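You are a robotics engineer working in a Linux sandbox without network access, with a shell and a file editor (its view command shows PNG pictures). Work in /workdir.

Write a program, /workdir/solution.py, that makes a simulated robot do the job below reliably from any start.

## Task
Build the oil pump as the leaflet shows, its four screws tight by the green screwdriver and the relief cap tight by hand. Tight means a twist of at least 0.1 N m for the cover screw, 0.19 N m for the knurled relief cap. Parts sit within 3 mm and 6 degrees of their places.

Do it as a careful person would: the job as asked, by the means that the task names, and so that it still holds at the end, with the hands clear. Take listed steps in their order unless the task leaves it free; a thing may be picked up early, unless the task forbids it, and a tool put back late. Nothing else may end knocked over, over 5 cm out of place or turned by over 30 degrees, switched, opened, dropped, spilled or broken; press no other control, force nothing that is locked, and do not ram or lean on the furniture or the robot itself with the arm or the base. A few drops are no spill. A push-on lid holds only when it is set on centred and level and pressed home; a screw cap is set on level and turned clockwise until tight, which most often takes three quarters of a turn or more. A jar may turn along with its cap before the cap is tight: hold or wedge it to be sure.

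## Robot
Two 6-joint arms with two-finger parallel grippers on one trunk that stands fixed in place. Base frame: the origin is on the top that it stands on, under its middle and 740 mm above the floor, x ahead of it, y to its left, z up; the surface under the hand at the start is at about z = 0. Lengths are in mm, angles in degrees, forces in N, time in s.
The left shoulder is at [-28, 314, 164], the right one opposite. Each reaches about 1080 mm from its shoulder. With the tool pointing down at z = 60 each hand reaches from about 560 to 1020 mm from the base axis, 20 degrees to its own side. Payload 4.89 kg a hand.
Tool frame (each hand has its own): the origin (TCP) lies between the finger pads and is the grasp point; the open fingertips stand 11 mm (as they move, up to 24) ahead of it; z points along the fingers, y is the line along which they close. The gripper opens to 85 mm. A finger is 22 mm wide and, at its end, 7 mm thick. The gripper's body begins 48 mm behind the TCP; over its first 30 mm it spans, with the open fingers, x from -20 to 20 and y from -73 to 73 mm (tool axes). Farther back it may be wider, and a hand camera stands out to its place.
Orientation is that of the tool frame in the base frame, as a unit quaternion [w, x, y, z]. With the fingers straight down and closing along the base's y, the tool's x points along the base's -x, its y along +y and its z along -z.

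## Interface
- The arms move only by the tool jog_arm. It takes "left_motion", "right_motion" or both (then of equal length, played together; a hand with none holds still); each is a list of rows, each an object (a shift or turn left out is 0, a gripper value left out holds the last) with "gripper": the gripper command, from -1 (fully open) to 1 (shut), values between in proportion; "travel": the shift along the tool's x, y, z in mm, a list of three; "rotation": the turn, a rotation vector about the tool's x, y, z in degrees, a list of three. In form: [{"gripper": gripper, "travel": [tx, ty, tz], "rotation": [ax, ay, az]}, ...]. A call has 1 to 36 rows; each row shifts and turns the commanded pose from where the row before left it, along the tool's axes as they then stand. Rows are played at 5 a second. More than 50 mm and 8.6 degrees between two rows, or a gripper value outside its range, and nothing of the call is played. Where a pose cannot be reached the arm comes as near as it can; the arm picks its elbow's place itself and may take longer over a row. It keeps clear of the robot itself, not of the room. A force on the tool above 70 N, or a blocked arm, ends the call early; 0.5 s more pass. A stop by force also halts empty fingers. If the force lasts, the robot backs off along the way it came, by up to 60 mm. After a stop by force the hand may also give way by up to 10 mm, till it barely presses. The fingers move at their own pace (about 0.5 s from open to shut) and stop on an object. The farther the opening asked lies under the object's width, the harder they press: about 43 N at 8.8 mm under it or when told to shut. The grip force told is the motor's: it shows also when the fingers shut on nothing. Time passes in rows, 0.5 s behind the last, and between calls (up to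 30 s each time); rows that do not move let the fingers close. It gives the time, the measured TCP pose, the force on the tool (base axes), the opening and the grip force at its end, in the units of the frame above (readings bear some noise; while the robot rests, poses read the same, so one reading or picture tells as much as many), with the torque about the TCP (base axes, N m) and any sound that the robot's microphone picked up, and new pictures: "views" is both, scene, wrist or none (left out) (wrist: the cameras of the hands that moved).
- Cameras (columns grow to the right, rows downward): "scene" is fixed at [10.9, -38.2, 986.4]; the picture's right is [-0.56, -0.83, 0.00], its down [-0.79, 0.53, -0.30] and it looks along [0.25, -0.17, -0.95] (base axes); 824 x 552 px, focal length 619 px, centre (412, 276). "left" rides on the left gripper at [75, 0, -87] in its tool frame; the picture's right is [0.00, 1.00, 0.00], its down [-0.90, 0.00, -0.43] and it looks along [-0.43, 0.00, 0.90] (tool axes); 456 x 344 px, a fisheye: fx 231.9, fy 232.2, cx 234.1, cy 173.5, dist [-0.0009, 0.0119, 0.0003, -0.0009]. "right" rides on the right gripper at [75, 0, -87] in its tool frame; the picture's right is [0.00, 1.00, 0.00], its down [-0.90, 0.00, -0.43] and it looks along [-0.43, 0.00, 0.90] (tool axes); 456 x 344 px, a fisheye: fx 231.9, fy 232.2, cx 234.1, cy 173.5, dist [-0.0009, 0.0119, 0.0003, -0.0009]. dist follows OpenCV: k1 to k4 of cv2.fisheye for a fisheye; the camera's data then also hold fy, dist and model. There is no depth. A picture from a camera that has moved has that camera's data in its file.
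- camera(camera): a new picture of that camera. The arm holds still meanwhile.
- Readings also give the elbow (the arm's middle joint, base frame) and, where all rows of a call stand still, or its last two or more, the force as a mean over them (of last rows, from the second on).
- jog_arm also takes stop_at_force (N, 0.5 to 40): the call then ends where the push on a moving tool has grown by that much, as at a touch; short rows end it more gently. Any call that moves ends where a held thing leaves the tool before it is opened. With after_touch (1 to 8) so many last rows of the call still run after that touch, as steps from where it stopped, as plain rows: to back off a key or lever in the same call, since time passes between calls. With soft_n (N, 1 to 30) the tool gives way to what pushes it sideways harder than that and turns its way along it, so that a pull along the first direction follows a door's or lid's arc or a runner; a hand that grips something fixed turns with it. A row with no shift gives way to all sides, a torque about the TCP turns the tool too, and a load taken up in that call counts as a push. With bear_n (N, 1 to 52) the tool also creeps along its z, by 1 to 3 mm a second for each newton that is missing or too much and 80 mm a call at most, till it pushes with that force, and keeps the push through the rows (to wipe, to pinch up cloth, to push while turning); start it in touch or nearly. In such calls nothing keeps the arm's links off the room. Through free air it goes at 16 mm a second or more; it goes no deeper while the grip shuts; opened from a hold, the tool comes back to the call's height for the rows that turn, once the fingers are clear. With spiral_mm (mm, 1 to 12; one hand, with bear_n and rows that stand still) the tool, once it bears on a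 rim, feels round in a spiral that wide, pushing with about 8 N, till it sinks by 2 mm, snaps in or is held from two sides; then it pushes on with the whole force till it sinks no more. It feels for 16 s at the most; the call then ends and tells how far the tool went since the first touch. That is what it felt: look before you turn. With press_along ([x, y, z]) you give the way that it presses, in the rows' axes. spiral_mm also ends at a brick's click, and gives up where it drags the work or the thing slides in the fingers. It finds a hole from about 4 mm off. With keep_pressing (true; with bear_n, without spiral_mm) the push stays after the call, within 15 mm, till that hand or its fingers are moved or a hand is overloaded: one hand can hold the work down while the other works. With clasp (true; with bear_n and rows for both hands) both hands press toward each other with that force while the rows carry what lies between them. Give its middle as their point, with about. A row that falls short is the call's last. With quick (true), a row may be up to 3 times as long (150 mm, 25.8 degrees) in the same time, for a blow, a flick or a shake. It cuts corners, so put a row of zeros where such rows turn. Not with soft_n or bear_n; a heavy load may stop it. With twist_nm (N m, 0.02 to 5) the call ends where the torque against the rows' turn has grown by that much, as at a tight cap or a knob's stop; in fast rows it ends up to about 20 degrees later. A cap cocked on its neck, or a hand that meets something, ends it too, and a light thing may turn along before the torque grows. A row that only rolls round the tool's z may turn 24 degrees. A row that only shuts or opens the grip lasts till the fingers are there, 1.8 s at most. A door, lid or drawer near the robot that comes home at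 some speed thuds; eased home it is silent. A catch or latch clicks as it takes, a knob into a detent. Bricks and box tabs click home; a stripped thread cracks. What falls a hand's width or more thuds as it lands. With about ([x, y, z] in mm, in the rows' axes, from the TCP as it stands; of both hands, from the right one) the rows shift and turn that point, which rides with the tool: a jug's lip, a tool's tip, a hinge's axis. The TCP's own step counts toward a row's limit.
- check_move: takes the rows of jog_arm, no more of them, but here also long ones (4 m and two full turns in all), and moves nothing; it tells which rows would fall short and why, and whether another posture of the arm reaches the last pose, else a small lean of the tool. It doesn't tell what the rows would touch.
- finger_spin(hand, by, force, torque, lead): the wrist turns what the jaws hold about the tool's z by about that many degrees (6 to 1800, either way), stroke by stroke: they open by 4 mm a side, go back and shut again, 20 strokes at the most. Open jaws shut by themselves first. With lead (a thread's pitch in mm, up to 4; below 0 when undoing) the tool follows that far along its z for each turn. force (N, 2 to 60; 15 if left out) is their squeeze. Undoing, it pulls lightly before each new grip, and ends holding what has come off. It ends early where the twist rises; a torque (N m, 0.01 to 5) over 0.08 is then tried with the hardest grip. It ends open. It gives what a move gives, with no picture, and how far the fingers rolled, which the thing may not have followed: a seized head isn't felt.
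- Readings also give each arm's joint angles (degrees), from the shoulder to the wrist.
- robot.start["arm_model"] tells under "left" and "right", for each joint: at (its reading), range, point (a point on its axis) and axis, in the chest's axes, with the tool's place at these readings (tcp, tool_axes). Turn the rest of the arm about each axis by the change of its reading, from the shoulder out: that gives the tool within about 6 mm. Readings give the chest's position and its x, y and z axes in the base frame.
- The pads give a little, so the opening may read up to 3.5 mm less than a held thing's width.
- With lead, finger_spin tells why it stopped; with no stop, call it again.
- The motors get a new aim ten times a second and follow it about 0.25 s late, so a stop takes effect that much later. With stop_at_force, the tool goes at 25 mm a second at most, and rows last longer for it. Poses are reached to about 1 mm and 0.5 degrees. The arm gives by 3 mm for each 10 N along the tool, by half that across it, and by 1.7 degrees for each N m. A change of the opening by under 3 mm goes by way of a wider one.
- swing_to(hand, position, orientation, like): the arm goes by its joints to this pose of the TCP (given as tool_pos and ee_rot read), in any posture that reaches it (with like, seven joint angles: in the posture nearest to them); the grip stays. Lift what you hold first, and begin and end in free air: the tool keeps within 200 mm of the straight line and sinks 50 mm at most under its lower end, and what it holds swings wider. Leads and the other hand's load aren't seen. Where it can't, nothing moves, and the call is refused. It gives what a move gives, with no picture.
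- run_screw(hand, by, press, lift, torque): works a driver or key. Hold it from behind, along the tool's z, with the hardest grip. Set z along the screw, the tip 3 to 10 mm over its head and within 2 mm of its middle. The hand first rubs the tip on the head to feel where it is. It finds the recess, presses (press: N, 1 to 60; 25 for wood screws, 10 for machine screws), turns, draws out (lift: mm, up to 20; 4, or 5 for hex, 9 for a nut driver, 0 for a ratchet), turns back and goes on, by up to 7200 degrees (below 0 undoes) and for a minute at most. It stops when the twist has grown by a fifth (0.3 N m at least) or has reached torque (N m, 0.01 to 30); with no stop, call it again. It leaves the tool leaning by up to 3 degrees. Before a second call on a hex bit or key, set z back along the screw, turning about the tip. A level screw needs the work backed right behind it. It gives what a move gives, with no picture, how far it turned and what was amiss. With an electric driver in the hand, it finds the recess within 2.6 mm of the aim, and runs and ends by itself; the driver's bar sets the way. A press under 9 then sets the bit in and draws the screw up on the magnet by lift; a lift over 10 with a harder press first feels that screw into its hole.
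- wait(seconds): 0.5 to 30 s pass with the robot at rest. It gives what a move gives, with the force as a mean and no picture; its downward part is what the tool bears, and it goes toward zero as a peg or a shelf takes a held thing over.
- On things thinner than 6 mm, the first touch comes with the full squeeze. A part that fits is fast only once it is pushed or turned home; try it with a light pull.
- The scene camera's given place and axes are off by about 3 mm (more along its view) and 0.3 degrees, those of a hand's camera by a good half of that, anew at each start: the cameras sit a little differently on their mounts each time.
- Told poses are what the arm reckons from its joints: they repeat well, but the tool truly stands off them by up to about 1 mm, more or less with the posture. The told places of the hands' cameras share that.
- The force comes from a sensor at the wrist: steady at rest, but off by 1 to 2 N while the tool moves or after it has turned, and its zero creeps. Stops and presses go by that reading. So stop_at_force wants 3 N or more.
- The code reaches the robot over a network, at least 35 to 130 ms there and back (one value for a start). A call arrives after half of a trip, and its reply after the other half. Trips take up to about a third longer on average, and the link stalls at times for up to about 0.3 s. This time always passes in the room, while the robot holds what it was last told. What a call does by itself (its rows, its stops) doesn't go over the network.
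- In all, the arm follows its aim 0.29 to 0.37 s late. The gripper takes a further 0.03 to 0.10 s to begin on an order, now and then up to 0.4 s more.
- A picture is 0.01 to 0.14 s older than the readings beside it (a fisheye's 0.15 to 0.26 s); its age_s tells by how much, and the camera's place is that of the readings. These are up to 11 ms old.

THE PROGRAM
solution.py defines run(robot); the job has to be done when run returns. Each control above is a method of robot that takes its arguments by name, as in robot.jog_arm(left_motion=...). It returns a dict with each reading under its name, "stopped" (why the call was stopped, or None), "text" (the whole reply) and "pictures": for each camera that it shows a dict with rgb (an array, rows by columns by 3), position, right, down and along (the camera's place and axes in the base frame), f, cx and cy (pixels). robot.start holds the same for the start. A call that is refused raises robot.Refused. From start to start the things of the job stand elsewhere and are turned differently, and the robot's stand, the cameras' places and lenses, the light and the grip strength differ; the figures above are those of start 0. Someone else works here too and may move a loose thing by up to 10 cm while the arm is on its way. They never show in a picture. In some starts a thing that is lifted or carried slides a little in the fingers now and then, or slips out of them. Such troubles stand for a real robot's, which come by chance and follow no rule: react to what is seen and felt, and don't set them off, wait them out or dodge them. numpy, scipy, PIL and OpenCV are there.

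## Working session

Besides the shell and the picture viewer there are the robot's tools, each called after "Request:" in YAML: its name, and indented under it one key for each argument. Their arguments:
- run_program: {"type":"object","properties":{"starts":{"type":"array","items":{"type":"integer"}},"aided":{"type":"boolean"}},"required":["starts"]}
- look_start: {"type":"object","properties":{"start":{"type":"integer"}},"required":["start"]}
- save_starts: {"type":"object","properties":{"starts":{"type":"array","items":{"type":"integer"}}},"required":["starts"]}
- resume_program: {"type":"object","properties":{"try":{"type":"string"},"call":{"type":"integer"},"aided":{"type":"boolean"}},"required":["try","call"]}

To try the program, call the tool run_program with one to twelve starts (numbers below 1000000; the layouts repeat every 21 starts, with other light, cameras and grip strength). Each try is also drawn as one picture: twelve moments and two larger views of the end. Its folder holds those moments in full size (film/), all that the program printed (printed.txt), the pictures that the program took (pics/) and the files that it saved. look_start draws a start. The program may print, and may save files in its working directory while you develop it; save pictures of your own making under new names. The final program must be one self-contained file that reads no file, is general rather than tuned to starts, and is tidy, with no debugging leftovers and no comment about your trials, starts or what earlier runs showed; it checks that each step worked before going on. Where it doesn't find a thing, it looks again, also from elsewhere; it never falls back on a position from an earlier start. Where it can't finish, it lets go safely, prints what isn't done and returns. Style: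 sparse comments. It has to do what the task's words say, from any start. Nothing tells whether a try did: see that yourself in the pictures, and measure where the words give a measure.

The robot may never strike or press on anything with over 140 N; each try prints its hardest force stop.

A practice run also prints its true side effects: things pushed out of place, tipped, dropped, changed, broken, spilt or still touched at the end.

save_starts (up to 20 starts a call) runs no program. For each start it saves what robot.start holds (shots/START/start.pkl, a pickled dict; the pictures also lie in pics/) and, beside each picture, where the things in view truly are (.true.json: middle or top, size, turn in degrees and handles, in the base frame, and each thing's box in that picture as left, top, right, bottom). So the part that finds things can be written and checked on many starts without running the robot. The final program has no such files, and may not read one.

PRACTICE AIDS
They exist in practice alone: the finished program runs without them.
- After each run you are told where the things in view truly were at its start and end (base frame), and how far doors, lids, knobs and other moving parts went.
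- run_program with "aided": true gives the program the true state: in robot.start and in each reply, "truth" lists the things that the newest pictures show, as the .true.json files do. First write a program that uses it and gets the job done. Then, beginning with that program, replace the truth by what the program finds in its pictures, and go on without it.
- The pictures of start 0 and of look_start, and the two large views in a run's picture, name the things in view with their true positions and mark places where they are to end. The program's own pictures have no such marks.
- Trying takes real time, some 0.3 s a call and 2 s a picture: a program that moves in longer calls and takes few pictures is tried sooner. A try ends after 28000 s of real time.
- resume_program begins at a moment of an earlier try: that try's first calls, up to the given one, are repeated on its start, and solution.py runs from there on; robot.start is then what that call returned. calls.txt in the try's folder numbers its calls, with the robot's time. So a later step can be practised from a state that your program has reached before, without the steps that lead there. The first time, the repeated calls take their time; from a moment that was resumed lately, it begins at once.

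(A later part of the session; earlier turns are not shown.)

Request:
run_program:
  starts: [41,47,50,14,16,18,12,2,0,9,10,19]
  aided: true

```text
start 41: the program ran to its end; ended at 4457 s after 2131 calls; force stops 0; side effects: none; picture: runs/033_start41/film.png
truly, at the start (base frame, mm): dowel pin middle [260.0, -710.0, 25.0], turned -90.0 degrees; gear housing middle [413.0, -327.0, 9.0], turned 2.0 degrees; long-shafted drive gear middle [219.0, -223.0, 34.0], turned 119.0 degrees; black idler gear middle [296.0, -447.0, 26.0], turned -130.0 degrees; pump cover middle [173.0, -511.0, 6.0], turned -32.0 degrees; bronze bush middle [397.0, -625.0, 10.0], turned 145.0 degrees; bronze bush middle [406.0, -475.0, 10.0], turned 78.0 degrees; relief piston middle [128.0, -672.0, 11.0], turned -142.0 degrees; relief spring middle [388.0, -805.0, 13.0], turned 125.0 degrees; cover screw middle [376.0, -729.0, 20.0], turned 87.0 degrees; cover screw middle [176.0, -686.0, 20.0], turned 56.0 degrees; knurled relief cap middle [484.0, -533.0, 19.0], turned 134.0 degrees; filter bowl middle [315.0, -12.0, 78.0], turned -90.0 degrees; new filter element middle [337.0, -147.0, 47.0], turned -90.0 degrees; cartridge filter leaflet middle [624.0, -12.0, 133.0], turned -90.0 degrees; new bypass valve middle [263.0, -147.0, 20.0], turned -90.0 degrees
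truly, at the end (base frame, mm): dowel pin middle [334.0, -596.0, 12.0], turned 89.0 degrees; dowel pin middle [325.0, -610.0, 16.0], turned -142.0 degrees; gear housing middle [312.0, -549.0, 37.0], turned 101.0 degrees; long-shafted drive gear middle [430.0, -377.0, 34.0], turned -52.0 degrees; black idler gear middle [410.0, -558.0, 26.0], turned 126.0 degrees; pump cover middle [244.0, -554.0, 19.0], turned -90.0 degrees; bronze bush middle [241.0, -570.0, 24.0], turned -38.0 degrees; bronze bush middle [241.0, -538.0, 24.0], turned 73.0 degrees; relief piston middle [128.0, -672.0, 11.0], turned -142.0 degrees; relief spring middle [388.0, -805.0, 13.0], turned 125.0 degrees; cover screw middle [202.0, -520.0, 11.0], turned 79.0 degrees; cover screw middle [302.0, -488.0, 35.0], turned 109.0 degrees; cover screw middle [417.0, -449.0, 4.0], turned -29.0 degrees; knurled relief cap middle [484.0, -533.0, 19.0], turned 134.0 degrees
[492] the housing does not go in
[590] the housing does not go in
[688] the housing does not go in
[790] the housing does not go in
[1000] the drive does not go in
[1093] the drive does not go in
[1185] the drive does not go in
[1280] the drive does not go in
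[1373] the drive does not go in
[1466] the drive does not go in
FAILED fit the drive at (0, 16)
[1761] the idler does not go in
[1892] the idler does not go in
[1956] a straight move ended early: out of reach
[1958] a straight move ended early: out of reach
FAILED fit the idler at (0, -16)
[2101] the bush is not in its seat
[2214] the bush does not go in
[2294] the bush does not go in
[2435] the bush is not in its seat
[2492] the bush is not where it was
[2794] the screw is not in its seat
[2935] the screw is not in its seat
[3220] the fingers did not shut on the screw
[3413] the screw does not go in
[4109] the fingers met something beside the screw
FAILED fit the screw at (20, 43)
[4378] the fingers did not shut on the screw
time out
drops {'dowel': 1, 'housing': 1, 'drive': 1, 'idler': 1, 'cover': 1, 'bush': 2, 'screw': 1}

start 47: the program ran to its end; ended at 4311 s after 1910 calls; force stops 0; side effects: none; picture: runs/033_start47/film.png
truly, at the start (base frame, mm): dowel pin middle [260.0, -660.0, 25.0], turned -90.0 degrees; dowel pin middle [260.0, -698.0, 25.0], turned -90.0 degrees; gear housing middle [423.0, -317.0, 9.0], turned -99.0 degrees; long-shafted drive gear middle [506.0, -238.0, 34.0], turned 155.0 degrees; black idler gear middle [209.0, -403.0, 18.0], turned 147.0 degrees; pump cover middle [408.0, -444.0, 6.0], turned 26.0 degrees; bronze bush middle [420.0, -205.0, 10.0], turned 47.0 degrees; bronze bush middle [174.0, -310.0, 10.0], turned 136.0 degrees; relief piston middle [101.0, -705.0, 11.0], turned -68.0 degrees; relief spring middle [135.0, -658.0, 13.0], turned -114.0 degrees; cover screw middle [374.0, -635.0, 20.0], turned -24.0 degrees; cover screw middle [320.0, -698.0, 24.0], turned -90.0 degrees; cover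 screw middle [390.0, -703.0, 20.0], turned 100.0 degrees; cover screw middle [404.0, -845.0, 20.0], turned 89.0 degrees; knurled relief cap middle [440.0, -563.0, 19.0], turned 156.0 degrees; cartridge filter leaflet middle [624.0, 38.0, 133.0], turned -90.0 degrees
truly, at the end (base frame, mm): dowel pin middle [289.0, -391.0, 4.0], turned 50.0 degrees; dowel pin middle [300.0, -442.0, 37.0], turned 115.0 degrees; gear housing middle [298.0, -487.0, 37.0], turned -94.0 degrees; long-shafted drive gear middle [395.0, -485.0, 34.0], turned -20.0 degrees; black idler gear middle [434.0, -307.0, 19.0], turned -170.0 degrees; pump cover middle [195.0, -749.0, 6.0], turned 91.0 degrees; bronze bush middle [420.0, -205.0, 10.0], turned 47.0 degrees; bronze bush middle [167.0, -303.0, 10.0], turned 134.0 degrees; relief piston middle [300.0, -579.0, 33.0], turned -28.0 degrees; relief spring middle [301.0, -580.0, 57.0], turned -143.0 degrees; cover screw middle [374.0, -635.0, 20.0], turned -24.0 degrees; cover screw middle [320.0, -698.0, 24.0], turned -90.0 degrees; cover screw middle [390.0, -703.0, 20.0], turned 100.0 degrees; cover screw middle [404.0, -845.0, 20.0], turned 89.0 degrees; knurled relief cap middle [300.0, -579.0, 63.0], turned 138.0 degrees; clear rocker cover middle [450.0, 418.0, 43.0], turned -90.0 degrees
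[331] the dowel is not in its seat
[592] no free way
[596] no free way
[601] no free way
[605] no free way
[607] no free way
FAILED fit the dowel at (0, -45)
[610] no free way
[612] no free way
[922] the drive is not in its seat
[984] the fingers did not shut on the dowel
[1234] the drive is not where it was
[1472] no drive is to be seen
[1715] no drive is to be seen
[2050] the drive is not where it was
[2284] no drive is to be seen
FAILED fit the drive at (0, 16)
[2394] a straight move ended early: stopped in row 6 (right hand): 
[2466] the fingers did not shut on the idler
[2575] the idler does not go in
[2578] a straight move ended early: out of reach
[2589] the load has slipped out
FAILED fit the idler at (0, -16)
[2805] the cover does not go in
[2961] the cover does not go in
[2963] a straight move ended early: out of reach
[3118] the cover does not go in
[3254] the cover does not go in
[3392] the cover does not go in
[3397] stopped on the way: stopped in row 10 (right hand): the held
FAILED fit the cover at (0, 0)
time out
drops {'dowel': 2, 'cover': 1, 'idler': 1, 'housing': 1, 'drive': 1, 'driver': 3, 'piston': 1, 'spring': 1, 'cap': 1}

start 50: the program ran to its end; ended at 4621 s after 2109 calls; force stops 0; side effects: none; picture: runs/033_start50/film.png
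truly, at the start (base frame, mm): dowel pin middle [260.0, -760.0, 25.0], turned -90.0 degrees; gear housing middle [409.0, -405.0, 9.0], turned 177.0 degrees; long-shafted drive gear middle [524.0, -313.0, 34.0], turned -26.0 degrees; black idler gear middle [354.0, -661.0, 26.0], turned 152.0 degrees; pump cover middle [413.0, -544.0, 6.0], turned -100.0 degrees; bronze bush middle [446.0, -277.0, 10.0], turned -31.0 degrees; bronze bush middle [134.0, -633.0, 10.0], turned 148.0 degrees; relief piston middle [169.0, -824.0, 11.0], turned -102.0 degrees; relief spring middle [236.0, -608.0, 13.0], turned -122.0 degrees; cover screw middle [369.0, -732.0, 20.0], turned -47.0 degrees; cover screw middle [403.0, -787.0, 20.0], turned -46.0 degrees; cover screw middle [210.0, -772.0, 20.0], turned -78.0 degrees; knurled relief cap middle [457.0, -636.0, 19.0], turned 7.0 degrees; filter bowl middle [315.0, -62.0, 78.0], turned -90.0 degrees; cartridge filter leaflet middle [624.0, -62.0, 133.0], turned -90.0 degrees; new filter element middle [337.0, -197.0, 47.0], turned -90.0 degrees
truly, at the end (base frame, mm): dowel pin middle [300.0, -542.0, 37.0], turned -21.0 degrees; dowel pin middle [300.0, -632.0, 37.0], turned -64.0 degrees; gear housing middle [300.0, -587.0, 37.0], turned -90.0 degrees; long-shafted drive gear middle [299.0, -563.0, 56.0], turned 4.0 degrees; black idler gear middle [300.0, -605.0, 56.0], turned 127.0 degrees; pump cover middle [365.0, -575.0, 10.0], turned -92.0 degrees; bronze bush middle [446.0, -277.0, 10.0], turned -31.0 degrees; bronze bush middle [134.0, -633.0, 10.0], turned 148.0 degrees; relief piston middle [300.0, -680.0, 33.0], turned -61.0 degrees; relief spring middle [234.0, -626.0, 6.0], turned 10.0 degrees; cover screw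 middle [369.0, -732.0, 20.0], turned -47.0 degrees; cover screw middle [403.0, -787.0, 20.0], turned -46.0 degrees; cover screw middle [210.0, -772.0, 20.0], turned -78.0 degrees; cover screw middle [359.0, -937.0, 20.0], turned 34.0 degrees; knurled relief cap middle [430.0, -386.0, 19.0], turned 25.0 degrees; clear rocker cover middle [450.0, 318.0, 43.0], turned -90.0 degrees
[776] the drive is not in its seat
[1070] the fingers did not shut on the drive
[1292] no drive is to be seen
[1509] no drive is to be seen
[1726] no drive is to be seen
[1842] the drive is not where it was
[1870] the drive is not where it was
FAILED fit the drive at (0, 16)
[1899] a straight move ended early: out of reach
[2333] no idler is to be seen
[2582] no idler is to be seen
[2794] no idler is to be seen
[3036] no idler is to be seen
[3291] no idler is to be seen
FAILED fit the idler at (0, -16)
[3430] the fingers did not shut on the cap
[3534] the cover cannot be reached
[3834] the drive is not where it was
[3898] the cover cannot be reached
[3971] the cover cannot be reached
FAILED fit the cover at (0, 0)
[4378] the spring cannot be reached
[4424] the spring cannot be reached
[4473] the spring cannot be reached
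[4519] the spring cannot be reached
[4561] the spring cannot be reached
[4611] the spring cannot be reached
FAILED fit the spring at (0, -92)
time out
drops {'dowel': 2, 'housing': 1, 'drive': 1, 'idler': 1, 'cover': 1, 'cap': 1, 'piston': 1, 'spring': 1}

start 14: the program ran to its end; ended at 3871 s after 1916 calls; force stops 0; side effects: pump drive on the floor; picture: runs/033_start14/film.png
truly, at the start (base frame, mm): dowel pin middle [210.0, -760.0, 25.0], turned -90.0 degrees; dowel pin middle [210.0, -798.0, 25.0], turned -90.0 degrees; gear housing middle [144.0, -633.0, 9.0], turned -99.0 degrees; long-shafted drive gear middle [237.0, -274.0, 16.0], turned -162.0 degrees; black idler gear middle [365.0, -524.0, 26.0], turned 2.0 degrees; pump cover middle [432.0, -540.0, 6.0], turned -88.0 degrees; bronze bush middle [342.0, -312.0, 10.0], turned 40.0 degrees; bronze bush middle [362.0, -593.0, 10.0], turned 80.0 degrees; relief piston middle [389.0, -637.0, 11.0], turned -121.0 degrees; relief spring middle [350.0, -637.0, 13.0], turned -31.0 degrees; cover screw middle [386.0, -678.0, 20.0], turned -154.0 degrees; cover screw middle [305.0, -821.0, 20.0], turned 131.0 degrees; cover screw middle [444.0, -774.0, 20.0], turned -140.0 degrees; cover screw middle [140.0, -860.0, 20.0], turned -43.0 degrees; knurled relief cap middle [317.0, -686.0, 19.0], turned -89.0 degrees; cartridge filter leaflet middle [574.0, -62.0, 133.0], turned -90.0 degrees
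truly, at the end (base frame, mm): gear housing middle [249.0, -588.0, 37.0], turned -90.0 degrees; pump cover middle [250.0, -588.0, 52.0], turned -91.0 degrees; bronze bush middle [250.0, -604.0, 57.0], turned 40.0 degrees; bronze bush middle [250.0, -572.0, 57.0], turned 66.0 degrees; relief piston middle [250.0, -680.0, 33.0], turned 35.0 degrees; relief spring middle [250.0, -679.0, 57.0], turned 98.0 degrees; cover screw middle [230.0, -544.0, 47.0], turned 18.0 degrees; cover screw middle [270.0, -544.0, 47.0], turned -42.0 degrees; knurled relief cap middle [250.0, -680.0, 63.0], turned -103.0 degrees; clear rocker cover middle [400.0, 317.0, 43.0], turned -90.0 degrees; pushrod middle [276.0, 210.0, 39.0], turned -90.0 degrees; green cross screwdriver middle [387.0, -810.0, 15.0], turned -90.0 degrees
[839] no drive is to be seen
[1045] no drive is to be seen
[1241] no drive is to be seen
[1443] no drive is to be seen
[1646] no drive is to be seen
[1878] no drive is to be seen
FAILED fit the drive at (0, 16)
[1924] stopped on the way: stopped in row 7 (right hand): the held 
[2064] the idler is not where it was
[2251] a straight move ended early: stopped in row 6 (right hand): 
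[2328] the fingers did not shut on the cover
[2445] stopped on the way: stopped in row 8 (right hand): the held 
[2841] the screw is not in its seat
[2975] the screw is not where it was
[3428] the load has slipped out
[3481] a straight move ended early: stopped in row 6 (right hand): 
drops {'dowel': 2, 'housing': 1, 'drive': 1, 'idler': 1, 'cover': 1, 'bush': 2, 'screw': 3, 'piston': 1, 'spring': 1, 'cap': 1}

start 16: the program ran to its end; ended at 2259 s after 1123 calls; force stops 0; side effects: none; picture: runs/033_start16/film.png
truly, at the start (base frame, mm): dowel pin middle [210.0, -660.0, 25.0], turned -90.0 degrees; dowel pin middle [210.0, -698.0, 25.0], turned -90.0 degrees; gear housing middle [388.0, -373.0, 9.0], turned -60.0 degrees; long-shafted drive gear middle [231.0, -408.0, 25.0], turned -174.0 degrees; black idler gear middle [397.0, -207.0, 26.0], turned -149.0 degrees; pump cover middle [423.0, -522.0, 6.0], turned -84.0 degrees; bronze bush middle [331.0, -200.0, 10.0], turned 174.0 degrees; bronze bush middle [179.0, -550.0, 10.0], turned -36.0 degrees; relief piston middle [358.0, -530.0, 11.0], turned -169.0 degrees; relief spring middle [90.0, -770.0, 13.0], turned -164.0 degrees; cover screw middle [270.0, -660.0, 24.0], turned -90.0 degrees; cover screw middle [326.0, -505.0, 20.0], turned 95.0 degrees; cover screw middle [135.0, -681.0, 20.0], turned -16.0 degrees; cover screw middle [270.0, -774.0, 24.0], turned -90.0 degrees; knurled relief cap middle [331.0, -582.0, 19.0], turned 23.0 degrees; cartridge filter leaflet middle [574.0, 38.0, 133.0], turned -90.0 degrees
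truly, at the end (base frame, mm): gear housing middle [250.0, -487.0, 37.0], turned -90.0 degrees; long-shafted drive gear middle [250.0, -471.0, 51.0], turned 107.0 degrees; black idler gear middle [250.0, -503.0, 43.0], turned 127.0 degrees; pump cover middle [250.0, -487.0, 52.0], turned -90.0 degrees; bronze bush middle [250.0, -471.0, 57.0], turned 139.0 degrees; bronze bush middle [250.0, -503.0, 57.0], turned -31.0 degrees; relief piston middle [250.0, -579.0, 33.0], turned 168.0 degrees; relief spring middle [250.0, -580.0, 57.0], turned -127.0 degrees; cover screw middle [270.0, -444.0, 47.0], turned -56.0 degrees; cover screw middle [230.0, -444.0, 47.0], turned 179.0 degrees; cover screw middle [270.0, -530.0, 47.0], turned -144.0 degrees; cover screw middle [230.0, -530.0, 47.0], turned -120.0 degrees; knurled relief cap middle [250.0, -579.0, 63.0], turned 6.0 degrees; cartridge filter leaflet middle [574.0, 38.0, 133.0], turned -90.0 degrees; green cross screwdriver middle [401.0, -713.0, 8.0], turned -97.0 degrees
[439] the dowel does not go in
[804] a straight move ended early: out of reach
[807] a straight move ended early: out of reach
[1110] the fingers did not shut on the screw
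[2005] the load has slipped out
drops {'drive': 1, 'dowel': 2, 'housing': 1, 'idler': 1, 'cover': 1, 'bush': 2, 'screw': 3, 'driver': 2, 'piston': 1, 'spring': 1, 'cap': 1}

start 18: the program ran to its end; ended at 3579 s after 1707 calls; force stops 0; side effects: none; picture: runs/033_start18/film.png
truly, at the start (base frame, mm): dowel pin middle [210.0, -610.0, 25.0], turned -90.0 degrees; dowel pin middle [210.0, -648.0, 25.0], turned -90.0 degrees; gear housing middle [396.0, -161.0, 9.0], turned 24.0 degrees; long-shafted drive gear middle [53.0, -260.0, 34.0], turned 179.0 degrees; black idler gear middle [149.0, -149.0, 26.0], turned 7.0 degrees; pump cover middle [387.0, -376.0, 6.0], turned -80.0 degrees; bronze bush middle [253.0, -145.0, 10.0], turned 31.0 degrees; bronze bush middle [314.0, -360.0, 10.0], turned -138.0 degrees; relief piston middle [323.0, -640.0, 7.0], turned -93.0 degrees; relief spring middle [198.0, -772.0, 13.0], turned 94.0 degrees; cover screw middle [270.0, -610.0, 24.0], turned -90.0 degrees; cover screw middle [325.0, -698.0, 20.0], turned 107.0 degrees; cover screw middle [231.0, -781.0, 20.0], turned -93.0 degrees; cover screw middle [97.0, -731.0, 20.0], turned 57.0 degrees; knurled relief cap middle [369.0, -500.0, 19.0], turned 11.0 degrees; cartridge filter leaflet middle [574.0, 88.0, 133.0], turned -90.0 degrees
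truly, at the end (base frame, mm): dowel pin middle [211.0, -518.0, 12.0], turned -81.0 degrees; gear housing middle [250.0, -437.0, 37.0], turned -90.0 degrees; long-shafted drive gear middle [622.0, -155.0, 19.0], turned 155.0 degrees; black idler gear middle [250.0, -454.0, 43.0], turned 96.0 degrees; pump cover middle [250.0, -438.0, 52.0], turned -90.0 degrees; bronze bush middle [250.0, -454.0, 57.0], turned 112.0 degrees; bronze bush middle [250.0, -422.0, 57.0], turned -139.0 degrees; relief piston middle [250.0, -530.0, 33.0], turned -21.0 degrees; relief spring middle [250.0, -530.0, 57.0], turned 7.0 degrees; cover screw middle [230.0, -480.0, 47.0], turned -44.0 degrees; cover screw middle [270.0, -480.0, 47.0], turned 60.0 degrees; cover screw middle [230.0, -394.0, 47.0], turned -130.0 degrees; cover screw middle [270.0, -395.0, 47.0], turned 86.0 degrees; knurled relief cap middle [250.0, -530.0, 63.0], turned 59.0 degrees; clear rocker cover middle [400.0, 467.0, 43.0], turned -90.0 degrees; pushrod middle [276.0, 360.0, 39.0], turned -90.0 degrees
[384] the dowel is not in its seat
[466] the dowel cannot be reached
[540] the dowel cannot be reached
[591] the dowel cannot be reached
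[634] the dowel cannot be reached
[683] the dowel cannot be reached
[727] the dowel cannot be reached
FAILED fit the dowel at (0, -45)
[1253] no drive is to be seen
[1486] no drive is to be seen
[1701] no drive is to be seen
[1916] no drive is to be seen
[2103] no drive is to be seen
[2327] no drive is to be seen
FAILED fit the drive at (0, 16)
drops {'dowel': 2, 'housing': 1, 'drive': 1, 'idler': 1, 'cover': 1, 'bush': 2, 'screw': 3, 'piston': 1, 'spring': 1, 'cap': 1}

start 12: the program ran to its end; ended at 5223 s after 2709 calls; force stops 0; side effects: pump screw on the floor; picture: runs/033_start12/film.png
truly, at the start (base frame, mm): dowel pin middle [260.0, -560.0, 25.0], turned -90.0 degrees; dowel pin middle [260.0, -598.0, 25.0], turned -90.0 degrees; gear housing middle [410.0, -135.0, 9.0], turned 157.0 degrees; long-shafted drive gear middle [239.0, -118.0, 34.0], turned 131.0 degrees; black idler gear middle [199.0, -474.0, 17.0], turned -76.0 degrees; pump cover middle [395.0, -403.0, 6.0], turned -90.0 degrees; bronze bush middle [313.0, -73.0, 10.0], turned 61.0 degrees; bronze bush middle [127.0, -288.0, 10.0], turned 150.0 degrees; relief piston middle [99.0, -733.0, 11.0], turned -99.0 degrees; relief spring middle [178.0, -628.0, 13.0], turned 45.0 degrees; cover screw middle [192.0, -501.0, 20.0], turned -120.0 degrees; cover screw middle [450.0, -469.0, 20.0], turned -155.0 degrees; cover screw middle [452.0, -503.0, 20.0], turned 34.0 degrees; cover screw middle [418.0, -659.0, 20.0], turned -19.0 degrees; knurled relief cap middle [488.0, -358.0, 19.0], turned -122.0 degrees; new filter element middle [337.0, 3.0, 47.0], turned -90.0 degrees
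truly, at the end (base frame, mm): dowel pin middle [300.0, -343.0, 37.0], turned 56.0 degrees; gear housing middle [300.0, -388.0, 37.0], turned 90.0 degrees; long-shafted drive gear middle [300.0, -372.0, 51.0], turned 97.0 degrees; black idler gear middle [300.0, -404.0, 43.0], turned -151.0 degrees; pump cover middle [300.0, -388.0, 52.0], turned -90.0 degrees; bronze bush middle [346.0, -32.0, 28.0], turned 14.0 degrees; bronze bush middle [300.0, -372.0, 57.0], turned -171.0 degrees; relief piston middle [99.0, -733.0, 11.0], turned -99.0 degrees; relief spring middle [178.0, -628.0, 13.0], turned 45.0 degrees; cover screw middle [320.0, -344.0, 47.0], turned -160.0 degrees; cover screw middle [280.0, -430.0, 47.0], turned 19.0 degrees; cover screw middle [280.0, -462.0, 19.0], turned 82.0 degrees; knurled relief cap middle [488.0, -358.0, 19.0], turned -122.0 degrees
[376] the dowel is not where it was
[1540] no bush is to be seen
[1746] no bush is to be seen
[1950] no bush is to be seen
[2170] no bush is to be seen
[2383] no bush is to be seen
[2592] no bush is to be seen
[2783] no bush is to be seen
FAILED fit the bush at (0, -16)
[3061] the screw is not in its seat
[3367] the screw cannot be reached
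[3622] the screw cannot be reached
[3878] the screw cannot be reached
[4361] the screw cannot be reached
[4621] the screw cannot be reached
[4904] the screw cannot be reached
[5185] the screw cannot be reached
FAILED fit the screw at (-20, 43)
time out
drops {'dowel': 2, 'housing': 1, 'drive': 1, 'idler': 1, 'cover': 1, 'bush': 1, 'screw': 2}

start 2: the program ran to its end; ended at 2714 s after 1329 calls; force stops 0; side effects: none; picture: runs/033_start2/film.png
truly, at the start (base frame, mm): dowel pin middle [260.0, -660.0, 25.0], turned -90.0 degrees; dowel pin middle [260.0, -698.0, 25.0], turned -90.0 degrees; gear housing middle [431.0, -281.0, 9.0], turned 144.0 degrees; long-shafted drive gear middle [137.0, -246.0, 34.0], turned -102.0 degrees; black idler gear middle [427.0, -543.0, 26.0], turned 88.0 degrees; pump cover middle [445.0, -426.0, 6.0], turned 117.0 degrees; bronze bush middle [356.0, -170.0, 10.0], turned 84.0 degrees; bronze bush middle [198.0, -326.0, 10.0], turned -113.0 degrees; relief piston middle [209.0, -552.0, 11.0], turned -73.0 degrees; relief spring middle [247.0, -804.0, 13.0], turned -24.0 degrees; cover screw middle [125.0, -539.0, 20.0], turned -69.0 degrees; cover screw middle [320.0, -698.0, 24.0], turned -90.0 degrees; cover screw middle [320.0, -736.0, 24.0], turned -90.0 degrees; cover screw middle [192.0, -766.0, 20.0], turned -59.0 degrees; knurled relief cap middle [357.0, -484.0, 19.0], turned 115.0 degrees; filter bowl middle [315.0, 38.0, 78.0], turned -90.0 degrees
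truly, at the end (base frame, mm): dowel pin middle [300.0, -443.0, 37.0], turned -101.0 degrees; dowel pin middle [309.0, -518.0, 32.0], turned 158.0 degrees; gear housing middle [431.0, -286.0, 9.0], turned 110.0 degrees; long-shafted drive gear middle [137.0, -246.0, 34.0], turned -102.0 degrees; black idler gear middle [150.0, -689.0, 26.0], turned 24.0 degrees; pump cover middle [445.0, -426.0, 6.0], turned 117.0 degrees; bronze bush middle [356.0, -170.0, 10.0], turned 84.0 degrees; bronze bush middle [198.0, -326.0, 10.0], turned -113.0 degrees; relief piston middle [300.0, -579.0, 33.0], turned 135.0 degrees; relief spring middle [300.0, -579.0, 57.0], turned -66.0 degrees; cover screw middle [125.0, -539.0, 20.0], turned -69.0 degrees; cover screw middle [320.0, -698.0, 24.0], turned -90.0 degrees; cover screw middle [192.0, -766.0, 20.0], turned -59.0 degrees; knurled relief cap middle [409.0, -527.0, 19.0], turned -96.0 degrees; clear rocker cover middle [450.0, 418.0, 43.0], turned -90.0 degrees; pushrod middle [326.0, 351.0, 39.0], turned -90.0 degrees
[535] the dowel is not in its seat
[596] the load has slipped out
[785] the dowel cannot be reached
[966] the dowel cannot be reached
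[1054] the load has slipped out
[1280] the dowel cannot be reached
FAILED fit the dowel at (0, -45)
[1421] the housing is not in its seat
[1528] the housing is not in its seat
[1629] the housing is not in its seat
FAILED fit the housing at (0, 0)
[1920] the piston has slipped out
[2150] the cap does not go in
[2274] the cap does not go in
[2388] the cap does not go in
[2478] the cap does not go in
[2567] the cap does not go in
[2675] the cap does not go in
FAILED fit the cap at (0, -92)
drops {'dowel': 2, 'spring': 1, 'idler': 1, 'housing': 1, 'piston': 1, 'cap': 1}

start 0: the program ran to its end; ended at 4312 s after 1959 calls; force stops 0; side effects: none; picture: runs/033_start0/film.png
truly, at the start (base frame, mm): dowel pin middle [260.0, -360.0, 25.0], turned -90.0 degrees; dowel pin middle [260.0, -398.0, 25.0], turned -90.0 degrees; gear housing middle [129.0, 46.0, 9.0], turned 29.0 degrees; long-shafted drive gear middle [312.0, -109.0, 25.0], turned -15.0 degrees; black idler gear middle [145.0, -109.0, 26.0], turned -109.0 degrees; pump cover middle [456.0, -123.0, 6.0], turned 92.0 degrees; bronze bush middle [179.0, -239.0, 10.0], turned -152.0 degrees; bronze bush middle [159.0, -193.0, 10.0], turned -88.0 degrees; relief piston middle [213.0, -443.0, 7.0], turned 92.0 degrees; relief spring middle [169.0, -321.0, 13.0], turned -52.0 degrees; cover screw middle [394.0, -302.0, 20.0], turned -45.0 degrees; cover screw middle [388.0, -344.0, 20.0], turned 72.0 degrees; cover screw middle [500.0, -369.0, 20.0], turned 130.0 degrees; cover screw middle [303.0, -527.0, 20.0], turned 136.0 degrees; knurled relief cap middle [482.0, -263.0, 19.0], turned -134.0 degrees; oil pump leaflet middle [624.0, -162.0, 133.0], turned -89.0 degrees
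truly, at the end (base frame, mm): dowel pin middle [300.0, -142.0, 37.0], turned -84.0 degrees; dowel pin middle [286.0, -316.0, 4.0], turned 90.0 degrees; gear housing middle [300.0, -188.0, 37.0], turned 90.0 degrees; long-shafted drive gear middle [300.0, -172.0, 51.0], turned -144.0 degrees; black idler gear middle [300.0, -204.0, 43.0], turned -18.0 degrees; pump cover middle [301.0, -188.0, 52.0], turned 90.0 degrees; bronze bush middle [301.0, -204.0, 57.0], turned -127.0 degrees; bronze bush middle [301.0, -172.0, 57.0], turned -86.0 degrees; relief piston middle [300.0, -280.0, 33.0], turned 123.0 degrees; relief spring middle [300.0, -280.0, 57.0], turned -44.0 degrees; cover screw middle [320.0, -144.0, 47.0], turned -74.0 degrees; cover screw middle [280.0, -230.0, 47.0], turned 107.0 degrees; cover screw middle [280.0, -144.0, 47.0], turned 135.0 degrees; cover screw middle [320.0, -230.0, 47.0], turned 107.0 degrees; knurled relief cap middle [300.0, -279.0, 63.0], turned -131.0 degrees; filter bowl middle [315.0, 338.0, 78.0], turned -90.0 degrees
[403] the dowel is not where it was
[943] the dowel cannot be reached
[1329] the dowel cannot be reached
[1498] the dowel cannot be reached
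[1622] the dowel cannot be reached
[1674] the dowel cannot be reached
[1714] the load has slipped out
FAILED fit the dowel at (0, -45)
[2056] no free way
[2594] the screw is not in its seat
[2669] the screw does not go in
[3007] the screw does not go in
[3342] the screw does not go in
[3345] a straight move ended early: out of reach
FAILED fit the screw at (-20, 43)
[3971] out of reach
time out
drops {'drive': 1, 'dowel': 2, 'cap': 1, 'housing': 1, 'idler': 1, 'cover': 1, 'bush': 2, 'screw': 3, 'driver': 3, 'piston': 1, 'spring': 1}

start 9: the program ran to its end; ended at 3806 s after 1681 calls; force stops 0; side effects: none; picture: runs/033_start9/film.png
truly, at the start (base frame, mm): dowel pin middle [260.0, -360.0, 25.0], turned -90.0 degrees; dowel pin middle [260.0, -398.0, 25.0], turned -90.0 degrees; gear housing middle [454.0, 86.0, 9.0], turned -3.0 degrees; long-shafted drive gear middle [109.0, -115.0, 34.0], turned 61.0 degrees; black idler gear middle [195.0, -247.0, 26.0], turned 172.0 degrees; pump cover middle [424.0, -36.0, 6.0], turned 180.0 degrees; bronze bush middle [303.0, 125.0, 10.0], turned -123.0 degrees; bronze bush middle [207.0, -113.0, 10.0], turned -38.0 degrees; relief piston middle [393.0, -390.0, 11.0], turned -45.0 degrees; relief spring middle [155.0, -179.0, 13.0], turned -29.0 degrees; cover screw middle [207.0, -306.0, 20.0], turned 72.0 degrees; cover screw middle [447.0, -237.0, 20.0], turned 137.0 degrees; cover screw middle [320.0, -436.0, 24.0], turned -90.0 degrees; cover screw middle [400.0, -440.0, 20.0], turned 65.0 degrees; knurled relief cap middle [385.0, -147.0, 19.0], turned 51.0 degrees; green cross screwdriver middle [453.0, -389.0, 15.0], turned -95.0 degrees
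truly, at the end (base frame, mm): dowel pin middle [300.0, -142.0, 37.0], turned 13.0 degrees; dowel pin middle [323.0, -254.0, 19.0], turned -73.0 degrees; gear housing middle [299.0, -187.0, 37.0], turned -90.0 degrees; long-shafted drive gear middle [288.0, -162.0, 51.0], turned 87.0 degrees; black idler gear middle [300.0, -203.0, 43.0], turned -52.0 degrees; pump cover middle [470.0, -122.0, 6.0], turned 69.0 degrees; bronze bush middle [303.0, 125.0, 10.0], turned -123.0 degrees; bronze bush middle [207.0, -113.0, 10.0], turned -38.0 degrees; relief piston middle [393.0, -390.0, 11.0], turned -45.0 degrees; relief spring middle [300.0, -279.0, 35.0], turned -12.0 degrees; cover screw middle [207.0, -306.0, 20.0], turned 72.0 degrees; cover screw middle [447.0, -237.0, 20.0], turned 137.0 degrees; cover screw middle [320.0, -436.0, 24.0], turned -90.0 degrees; cover screw middle [400.0, -440.0, 20.0], turned 65.0 degrees; knurled relief cap middle [385.0, -147.0, 19.0], turned 51.0 degrees; green cross screwdriver middle [453.0, -389.0, 15.0], turned -95.0 degrees
33] no drive is to be seen
[1491] no drive is to be seen
[1765] no drive is to be seen
[2040] no drive is to be seen
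[2309] no drive is to be seen
FAILED fit the drive at (0, 16)
[2368] stopped on the way: stopped in row 1 (left hand): the held t
[2712] the cover does not go in
[2717] no room to put the cover down
[3013] the cover does not go in
[3144] the cover does not go in
[3255] the cover does not go in
[3370] the cover does not go in
FAILED fit the cover at (0, 0)
[3372] no room to put the cover down
[3374] no room to put the cover down
[3381] no free way to the driver
[3381] no room to put the cover down
[3381] no room to put the cover down
[3381] no room to put the cover down
[3381] no room to put the cover down
[3381] no room to put the cover down
[3381] no room to put the cover down
FAILED mock screw
[3381] no room to put the cover down
[3381] no room to put the cover down
[3384] no free way to the driver
[3384] no room to put the cover down
[3384] no room to put the cover down
[3384] no room to put the cover down
[3384] no room to put the cover down
[3384] no room to put the cover down
[3384] no room to put the cover down
FAILED put the screwdriver back
[3384] no room to put the cover down
[3384] no room to put the cover down
[3432] the piston is not where it was
[3432] no room to put the cover down
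[3432] no room to put the cover down
[3432] no room to put the cover down
[3432] no room to put the cover down
[3432] no room to put the cover down
[3432] no room to put the cover down
FAILED fit the piston at (0, -92)
[3432] no room to put the cover down
[3432] no room to put the cover down
[3738] the spring is not in its seat
[3770] no room to put the cover down
[3772] no room to put the cover down
[3772] no room to put the cover down
[3772] no room to put the cover down
[3772] no room to put the cover down
[3772] no room to put the cover down
FAILED fit the spring at (0, -92)
[3772] no room to put the cover down
[3772] no room to put the cover down
[3801] the piston is not where it was
[3804] no room to put the cover down
[3806] no room to put the cover down
[3806] no room to put the cover down
[3806] no room to put the cover down
[3806] no room to put the cover down
[3806] no room to put the cover down
FAILED fit the cap at (0, -92)
[3806] no room to put the cover down
[3806] no room to put the cover down
[3806] no room to put the cover down
[3806] no room to put the cover down
drops {'dowel': 2, 'housing': 1, 'drive': 1, 'idler': 1, 'cover': 1}

start 10: the program ran to its end; ended at 5077 s after 2475 calls; force stops 0; side effects: none; picture: runs/033_start10/film.png
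truly, at the start (base frame, mm): dowel pin middle [260.0, -360.0, 25.0], turned -90.0 degrees; dowel pin middle [260.0, -398.0, 25.0], turned -90.0 degrees; gear housing middle [370.0, -274.0, 9.0], turned 90.0 degrees; long-shafted drive gear middle [418.0, 24.0, 34.0], turned 105.0 degrees; black idler gear middle [87.0, -66.0, 26.0], turned -148.0 degrees; pump cover middle [410.0, -121.0, 6.0], turned -57.0 degrees; bronze bush middle [312.0, 95.0, 10.0], turned -82.0 degrees; bronze bush middle [221.0, 88.0, 10.0], turned 29.0 degrees; relief piston middle [397.0, -403.0, 11.0], turned 113.0 degrees; relief spring middle [194.0, -269.0, 13.0], turned 164.0 degrees; cover screw middle [320.0, -360.0, 24.0], turned -90.0 degrees; cover screw middle [439.0, -317.0, 20.0], turned 53.0 degrees; cover screw middle [324.0, -530.0, 20.0], turned 120.0 degrees; cover screw middle [235.0, -540.0, 20.0], turned -64.0 degrees; knurled relief cap middle [449.0, -227.0, 19.0], turned 170.0 degrees; oil pump leaflet middle [625.0, -203.0, 133.0], turned -90.0 degrees
truly, at the end (base frame, mm): dowel pin middle [47.0, -35.0, 4.0], turned 80.0 degrees; gear housing middle [300.0, -187.0, 37.0], turned 90.0 degrees; black idler gear middle [377.0, 521.0, 22.0], turned -38.0 degrees; pump cover middle [300.0, -187.0, 52.0], turned -90.0 degrees; bronze bush middle [300.0, -171.0, 57.0], turned -29.0 degrees; bronze bush middle [300.0, -203.0, 57.0], turned -63.0 degrees; relief piston middle [300.0, -279.0, 33.0], turned 125.0 degrees; relief spring middle [193.0, -266.0, 13.0], turned 165.0 degrees; cover screw middle [280.0, -230.0, 47.0], turned -73.0 degrees; cover screw middle [320.0, -230.0, 47.0], turned -48.0 degrees; knurled relief cap middle [450.0, -226.0, 19.0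], turned 169.0 degrees
[301] the dowel is not in its seat
[345] the fingers did not shut on the dowel
[642] a straight move ended early: out of reach
[644] a straight move ended early: out of reach
[646] a straight move ended early: out of reach
[648] a straight move ended early: out of reach
[650] a straight move ended early: out of reach
FAILED fit the dowel at (0, -45)
[652] a straight move ended early: out of reach
[654] a straight move ended early: out of reach
[1006] no idler is to be seen
[1433] no idler is to be seen
[1621] no idler is to be seen
[1822] no idler is to be seen
[2029] no idler is to be seen
[2227] no idler is to be seen
[2444] no idler is to be seen
FAILED fit the idler at (0, -16)
[2546] the fingers did not shut on the bush
[2990] the load has slipped out
[4177] the piston has slipped out
[4210] a straight move ended early: out of reach
[4361] the piston cannot be reached
[4530] the piston cannot be reached
[4698] the piston cannot be reached
[4868] the piston cannot be reached
[5038] the piston cannot be reached
FAILED fit the piston at (0, -92)
time out
drops {'dowel': 2, 'idler': 2, 'cover': 1, 'bush': 2, 'screw': 3, 'driver': 2, 'piston': 1}

start 19: the program ran to its end; ended at 5038 s after 2565 calls; force stops 0; side effects: none; picture: runs/033_start19/film.png
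truly, at the start (base frame, mm): dowel pin middle [260.0, -360.0, 25.0], turned -90.0 degrees; dowel pin middle [260.0, -398.0, 25.0], turned -90.0 degrees; gear housing middle [405.0, -98.0, 9.0], turned 159.0 degrees; long-shafted drive gear middle [319.0, 84.0, 34.0], turned -19.0 degrees; black idler gear middle [176.0, 2.0, 17.0], turned -95.0 degrees; pump cover middle [176.0, -128.0, 6.0], turned 40.0 degrees; bronze bush middle [148.0, 43.0, 10.0], turned 83.0 degrees; bronze bush middle [443.0, 8.0, 10.0], turned 135.0 degrees; relief piston middle [263.0, -542.0, 11.0], turned 63.0 degrees; relief spring middle [163.0, -258.0, 13.0], turned -152.0 degrees; cover screw middle [372.0, -287.0, 20.0], turned 50.0 degrees; cover screw middle [357.0, -353.0, 20.0], turned -37.0 degrees; cover screw middle [396.0, -475.0, 20.0], turned -8.0 degrees; cover screw middle [223.0, -521.0, 20.0], turned -29.0 degrees; knurled relief cap middle [386.0, -237.0, 19.0], turned 145.0 degrees; green cross screwdriver middle [467.0, -405.0, 15.0], turned -84.0 degrees
truly, at the end (base frame, mm): dowel pin middle [300.0, -233.0, 37.0], turned -79.0 degrees; gear housing middle [300.0, -188.0, 37.0], turned 90.0 degrees; long-shafted drive gear middle [300.0, -172.0, 51.0], turned -82.0 degrees; black idler gear middle [300.0, -204.0, 43.0], turned -7.0 degrees; pump cover middle [300.0, -188.0, 52.0], turned 91.0 degrees; bronze bush middle [300.0, -172.0, 57.0], turned 113.0 degrees; relief spring middle [300.0, -280.0, 35.0], turned -153.0 degrees; cover screw middle [320.0, -230.0, 47.0], turned 57.0 degrees; cover screw middle [280.0, -230.0, 47.0], turned 59.0 degrees; cover screw middle [280.0, -144.0, 47.0], turned -165.0 degrees; knurled relief cap middle [386.0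, -237.0, 19.0], turned 145.0 degrees; pushrod middle [326.0, 611.0, 39.0], turned -90.0 degrees; pushrod middle [326.0, 651.0, 39.0], turned -90.0 degrees; pushrod middle [326.0, 691.0, 39.0], turned -90.0 degrees; clear rocker cover middle [450.0, 718.0, 43.0], turned -90.0 degrees; pushrod middle [326.0, 731.0, 39.0], turned -90.0 degrees
[636] the idler does not go in
[1329] no bush is to be seen
[1524] no bush is to be seen
[1747] no bush is to be seen
[1946] no bush is to be seen
[2151] no bush is to be seen
[2361] no bush is to be seen
FAILED fit the bush at (0, -16)
[2679] the fingers did not shut on the screw
[3751] the spring is not in its seat
[3958] no spring is to be seen
[4166] no spring is to be seen
[4379] no spring is to be seen
[4610] no spring is to be seen
[4800] no spring is to be seen
[5004] no spring is to be seen
FAILED fit the spring at (0, -92)
time out
drops {'dowel': 2, 'housing': 1, 'drive': 1, 'idler': 1, 'cover': 1, 'bush': 2, 'screw': 3, 'driver': 1, 'piston': 1, 'spring': 1}
```

```bash
cd /workdir; cat > /tmp/tr.sh <<'E'
#!/bin/bash
# tr.sh start from to
awk -v a=$2 -v b=$3 '{t=substr($1,2)+0; if(t>=a&&t<=b) print}' /workdir/runs/${RUN:-033}_start$1/trace.txt | grep -v "  station\|  there True\|  gap " | sed 's/  */ /g; s/the force on the tool changed by as much as was asked/touch/; s/\.[0-9]\b//g' | cut -c1-${4:-170}
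E
chmod +x /tmp/tr.sh; /tmp/tr.sh 41 230 495; echo; /tmp/tr.sh 9 200 480; echo; /tmp/tr.sh 47 290 597
```

```text
[240 p35 c125] DROP dowel [ 0 -51 97] gap 0
[240 p35 c125] !! setback: stopped on the way: test drop
[265 p40 c141] searched [ 0 -51 117] 130 [('cover', [-128, 26, 6], 0, 0.66), ('bush', [96, -87, 10], 0, 0.77), ('bush', [105, 63, 10], 0, 0.56), ('dowel', [-125, -149, 20
[265 p40 c141] TAKE dowel [-125 -149 20] tilt 0 right cost 1 w8/24 pitch 11 to [-0. 45. 16] 0
[280 p41 c146] there False true-belief [ 85. -61 4] tilt 0
[291 p42 c154] hover dowel gap 10 true-belief [ 0 -96 -71] tilt 0
[300 p42 c157] sink [ 0 44 15] 
[310 p42 c164] sink tool [ 0 44. 79] row 14: touch
[312 p42 c166] proud dowel -2
[312 p42 c166] DONE dowel
[312 p42 c166] TAKE dowel [ -40 -210 24] tilt 0 right cost 0 w8/24 pitch 0 to [ 0. -45. 16] 0
[329 p44 c179] hover dowel gap 8 true-belief [-0. -0 -0] tilt 0
[332 p44 c180] sink [ -0 -44 45] row 13: touch
[334 p44 c181] bear (11,) {} [ 0 -46 43] 
[347 p44 c182] bear (11,) {'spiral_mm': 3} [ 0 -44 15] the right tool went since the first touch: [-0, 0, -27]; row 5: it sank and bears again, or is held from two sides
[348 p44 c183] sink [ 0 -44 15] 
[358 p44 c190] sink tool [ 0 -45 80] row 15: touch
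[360 p44 c192] proud dowel -1
[360 p44 c192] DONE dowel
[360 p44 c192] TAKE housing [112 210 9. ] tilt 0 right cost 1 w58/74 pitch 0 to [-0. 0. 28.] 0
[382 p45 c206] DROP housing [110 187 80] gap 0
[382 p45 c206] !! setback: stopped on the way: test drop
[413 p50 c225] searched [110 187 89] 130 [('housing', [110, 188, 9], 0, 0.82), ('bush', [106, 62, 10], 0, 0.57), ('idler', [-5, 91, 26], 0, 0.49)]
[413 p50 c225] TAKE housing [110 187 9. ] tilt 0 right cost 1 w58/74 pitch 0 to [-0. 0. 28.] 0
[449 p52 c238] hover housing gap 58 true-belief [-0 -0 0] tilt 0
[455 p52 c241] sink [-0 -0 55] row 7: touch
[456 p52 c242] bear (11,) {} [-0 -0 54] 
[461 p52 c243] bear (11,) {'twist': 1} [-0 -1. 49] 
[463 p52 c244] sink [-0 -1 49] row 5: touch
[464 p52 c245] bear (11,) {} [-0. -1 48] 
[469 p52 c246] bear (11,) {'twist': 1} [ 0 -2 47] 
[486 p52 c247] bear (11,) {'spiral_mm': 3} [-2 -3 46] the right tool went since the first touch: [-2, -1, -1]
[492 p52 c248] bear (11,) {'spiral_mm': 6} [ 1 -4 45] the right tool went since the first touch: [4, -1, -0]; row 5: it sank and bears again, or is held from two sides
[492 p52 c248] !! setback: the housing does not go in

[214 p36 c118] survey [ 300 -187 -0] extra {} missing {} real 493
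[214 p36 c118] TAKE dowel [ -39 -172 24] tilt 0 left cost 1 w8/24 pitch 0 to [ 0. 45. 16] 0
[271 p38 c132] hover dowel gap 7 true-belief [ 1. -0 0] tilt 0
[279 p38 c136] DROP dowel [-0 45 34] gap 0
[279 p38 c136] sink [-0 45 34] 
[290 p38 c143] sink tool [ 0 45 80] row 14: touch
[292 p38 c145] proud dowel -1
[292 p38 c145] DONE dowel
[292 p38 c145] TAKE dowel [ -39 -210 24] tilt 0 left cost 0 w8/24 pitch 0 to [ 0. -45. 16] 0
[310 p40 c158] hover dowel gap 7 true-belief [ 0 -0 0] tilt 0
[320 p40 c163] DROP dowel [ 0 -44 26] gap 7
[320 p40 c163] sink [ 0 -44 26] 
[322 p40 c164] bear (11,) {} [ 0 -45 26] 
[329 p40 c165] bear (11,) {'spiral_mm': 3} [ -1 -44 26. ] the left tool went since the first touch: [-3, 1, -0]; row 5: it sank and bears again, or is held from two sides
[335 p40 c166] bear (11,) {'spiral_mm': 6} [ 0 -47 25] the left tool went since the first touch: [1, -3, -0]; row 5: it sank and bears again, or is held from two sides
[335 p40 c166] !! setback: the dowel does not go in
[341 p41 c171] hover dowel gap 7 true-belief [ 0 2 -8] tilt 5
[347 p41 c173] sink [ 90 -40 9] row 7: touch
[372 p44 c187] searched [ 90 -40 30. ] 45 [('dowel', [91, -37, 21], 0, 0)]
[372 p44 c187] TAKE dowel [ 90 -36 21] tilt 0 right cost 0 w8/24 pitch 0 to [ 0. -45. 16] 0
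[391 p46 c200] hover dowel gap 7 true-belief [-0 -0 0] tilt 0
[398 p46 c203] sink [ -0 -44 27] row 6: touch
[400 p46 c204] bear (11,) {} [ -0 -44 16] 
[401 p46 c205] sink [ -0 -44 16] row 2: touch
[412 p46 c212] sink tool [ -0 -45. 80] row 14: touch
[414 p46 c214] proud dowel -1
[414 p46 c214] DONE dowel
[414 p46 c214] TAKE housing [153 273 9] tilt 0 right cost 1 w58/74 pitch 0 to [ 0. 0. 28.] 0
[437 p48 c227] hover housing gap 58 true-belief [ 0 -0 0] tilt 0
[445 p48 c231] DROP housing [ 0 0 60] gap 0
[445 p48 c231] sink [ 0 0 60] 
[456 p48 c238] sink tool [ 0 0 67] row 13: touch
[458 p48 c240] proud housing 0
[458 p48 c240] DONE housing
[458 p48 c240] TAKE drive [-191. 71 34] tilt 0 left cost 0 w12/28 pitch 0 to [ 0. 16. 17] 0

[291 p39 c142] DROP dowel [ 0 44 70] gap 0
[291 p39 c142] sink [ 0 44 70] 
[304 p39 c151] proud dowel -5
[331 p44 c168] searched [-0. 45. 32.] 130 [('cover', [108, 44, 6], 0, 0.84), ('housing', [123, 171, 9], 0, 0.84), ('idler', [-92, 85, 19], 90, 0.67), ('dowel', [4, 71, 12
[331 p44 c168] !! setback: the dowel is not in its seat
[331 p44 c168] TAKE dowel [ -40 -210 24] tilt 0 right cost 1 w8/24 pitch 11 to [ 0. 45. 16] 0
[358 p46 c181] hover dowel gap 8 true-belief [ 0 -0 0] tilt 0
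[367 p46 c184] sink [-0 45 16. ] 
[378 p46 c191] sink tool [ 0 45. 80] row 15: touch
[380 p46 c193] proud dowel -1
[380 p46 c193] DONE dowel
[380 p46 c193] TAKE cover [107 43 5] tilt 0 right cost 2 w58/74 pitch 0 to [130. 20. -0] 0
[413 p47 c205] DROP cover [107 43 38] gap 0
[413 p47 c205] !! setback: a straight move ended early: test drop
[448 p53 c226] searched [107 43 44] 130 [('cover', [107, 44, 6], 0, 0.87), ('housing', [123, 171, 9], 0, 0.85), ('cap', [139, -74, 19], 0, 0.82), ('dowel', [5, 72, 13], 9
[448 p53 c226] TAKE dowel [ 4 72 12] tilt 95 left cost 42 w8/14 pitch 69 to [ 85. -59 9] 95
[502 p54 c235] sink tool [-11 77 34] row 13: touch
[513 p54 c243] DROP dowel [ 32 62 137] gap 0
[513 p54 c243] !! setback: stopped on the way: test drop
[547 p59 c259] searched [ 11 61 137] 130 [('cover', [108, 44, 6], 0, 0.87), ('housing', [123, 171, 9], 0, 0.85), ('idler', [-91, 84, 19], 89, 0.66), ('dowel', [-11, 96, 4
[547 p59 c259] TAKE idler [-91 84 18] tilt 89 right cost 19 w37/53 pitch 144 to [-149 -116 18] 89
[592 p60 c270] !! setback: no free way
[596 p60 c273] !! setback: no free way
```

```bash
cd /workdir; /tmp/tr.sh 10 280 645 200; echo; /tmp/tr.sh 16 770 812; echo; /tmp/tr.sh 0 350 1340 200 | grep -v "sink\|hover"
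```

```text
[301 p41 c150] searched [-0. 45. 31] 130 [('cover', [110, 66, 7], 0, 0.82), ('spring', [-106, -82, 14], 0, 0.51), ('dowel', [-20, 89, 21], 0, 0), ('dowel', [-20, 88, 11], 101, 0.36)]
[301 p41 c150] !! setback: the dowel is not in its seat
[301 p41 c150] TAKE dowel [-20 89 21] tilt 0 right cost 0 w8/24 pitch 0 to [ 0. 45. 16] 0
[319 p42 c155] there False true-belief [ -0 -3 -11] tilt 74
[345 p45 c171] searched [-20 89 21] 45 [('dowel', [-20, 88, 11], 101, 0.75)]
[345 p45 c171] !! setback: the fingers did not shut on the dowel
[351 p45 c173] TAKE dowel [ -40 -210 24] tilt 0 left cost 1 w8/24 pitch 0 to [ 0. 45. 16] 0
[384 p47 c188] hover dowel gap 8 true-belief [ 0 -0 0] tilt 0
[391 p47 c191] sink [-0 44 27] row 7: touch
[393 p47 c192] bear (11,) {} [-0 44 21] 
[394 p47 c193] sink [-0 44 19] 
[406 p47 c200] sink tool [ 0 44 81] row 15: touch
[408 p47 c202] proud dowel -0
[408 p47 c202] DONE dowel
[408 p47 c202] TAKE dowel [-20. 88. 10] tilt 101 left cost 12 w8/24 pitch 68 to [-130. 160. 0] 0
[444 p48 c217] DROP dowel [-63 134. 96] gap 0
[444 p48 c217] !! setback: stopped on the way: test drop
[481 p54 c236] searched [-81 128 105] 130 [('dowel', [-254, 153, 5], 89, 0.77)]
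[481 p54 c236] TAKE idler [-211 121 26] tilt 0 left cost 1 w12/28 pitch 0 to [-170. 60. 0] 0
[528 p55 c249] DROP idler [-212 121 52] gap 0
[528 p55 c249] !! setback: a straight move ended early: test drop
[598 p61 c273] searched [-212 121 77] 130 [('idler', [-259, 102, 19], 120, 0.51), ('dowel', [-255, 149, 5], 89, 0.55)]
[598 p61 c273] TAKE idler [-258 101 18] tilt 120 left cost 16 w12/21 pitch 88 to [-209 56 19] 89
[642 p62 c284] !! setback: a straight move ended early: out of reach
[644 p62 c286] !! setback: a straight move ended early: out of reach

[798 p69 c379] hover idler gap 12 true-belief [ 2 9 -10] tilt 4
[803 p69 c381] sink [ 0 -17. 46] row 5: touch
[804 p69 c382] !! setback: a straight move ended early: out of reach
[807 p69 c384] !! setback: a straight move ended early: out of reach

[351 p47 c179] searched [ -2 -51 120] 130 [('bush', [-121, -51, 11], 0, 0.62), ('spring', [-131, -134, 14], 0, 0), ('screw', [88, -158, 21], 0, 0.83), ('screw', [93, -114, 21], 0, 0.77), ('dowel', [-2
[351 p47 c179] TAKE dowel [ -1 -51 48] tilt 0 right cost 1 w8/24 pitch 0 to [110. -40. 0] 0
[387 p48 c184] there False true-belief [ 0 -1 1. ] tilt 0
[403 p51 c194] searched [ -1 -51 48] 45 [('dowel', [-1, -51, 49], 0, 0.08)]
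[403 p51 c194] !! setback: the dowel is not where it was
[410 p51 c196] TAKE dowel [ -1 -51 48] tilt 0 right cost 1 w8/24 pitch 0 to [110. -40. 0] 0
[420 p52 c201] there False true-belief [ 0 -1. 1. ] tilt 0
[456 p56 c225] searched [110 -39 20] 45 [('dowel', [110, -40, 21], 0, 0.22)]
[456 p56 c225] TAKE dowel [109 -40. 21. ] tilt 0 right cost 0 w8/24 pitch 0 to [ 0. 45. 16] 0
[486 p58 c242] bear (11,) {} [ 0 44 16] 
[499 p58 c252] proud dowel -0
[499 p58 c252] DONE dowel
[499 p58 c252] TAKE dowel [ -40 -211. 24] tilt 0 left cost 1 w8/24 pitch 0 to [ 0. -45. 16] 0
[526 p59 c266] DROP dowel [ -6 -114 97] gap 0
[526 p59 c266] !! setback: stopped on the way: test drop
[561 p65 c286] searched [ -7. -114 117] 130 [('bush', [-121, -52, 11], 0, 0.63), ('spring', [-132, -134, 14], 0, 0), ('screw', [93, -114, 21], 0, 0.67), ('screw', [87, -156, 21], 0, 0.63)]
[778 p96 c389] survey [ 300 -186 -0] extra {} missing {} real 1579
[778 p96 c389] DRAG dowel [ 310 -385 4] tilt 89
[778 p96 c389] DRAGGED dowel False
[943 p123 c475] survey [ 300 -186 -0] extra {} missing {'dowel': 1} real 2006
[943 p123 c475] !! setback: the dowel cannot be reached
[1002 p129 c493] searched [ 13 -99 134] 130 [('screw', [87, -156, 21], 0, 0.76), ('screw', [93, -114, 21], 0, 0.53)]
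[1161 p157 c582] survey [ 300 -186 -0] extra {} missing {} real 2594
[1161 p157 c582] DRAG dowel [ 41 352 4] tilt 90
[1161 p157 c582] DRAGGED dowel False
[1329 p183 c668] survey [ 300 -186 -0] extra {} missing {} real 3063
[1329 p183 c668] !! setback: the dowel cannot be reached
[1329 p183 c668] DRAG dowel [-11 353 4] tilt 90
[1329 p183 c668] DRAGGED dowel False
```

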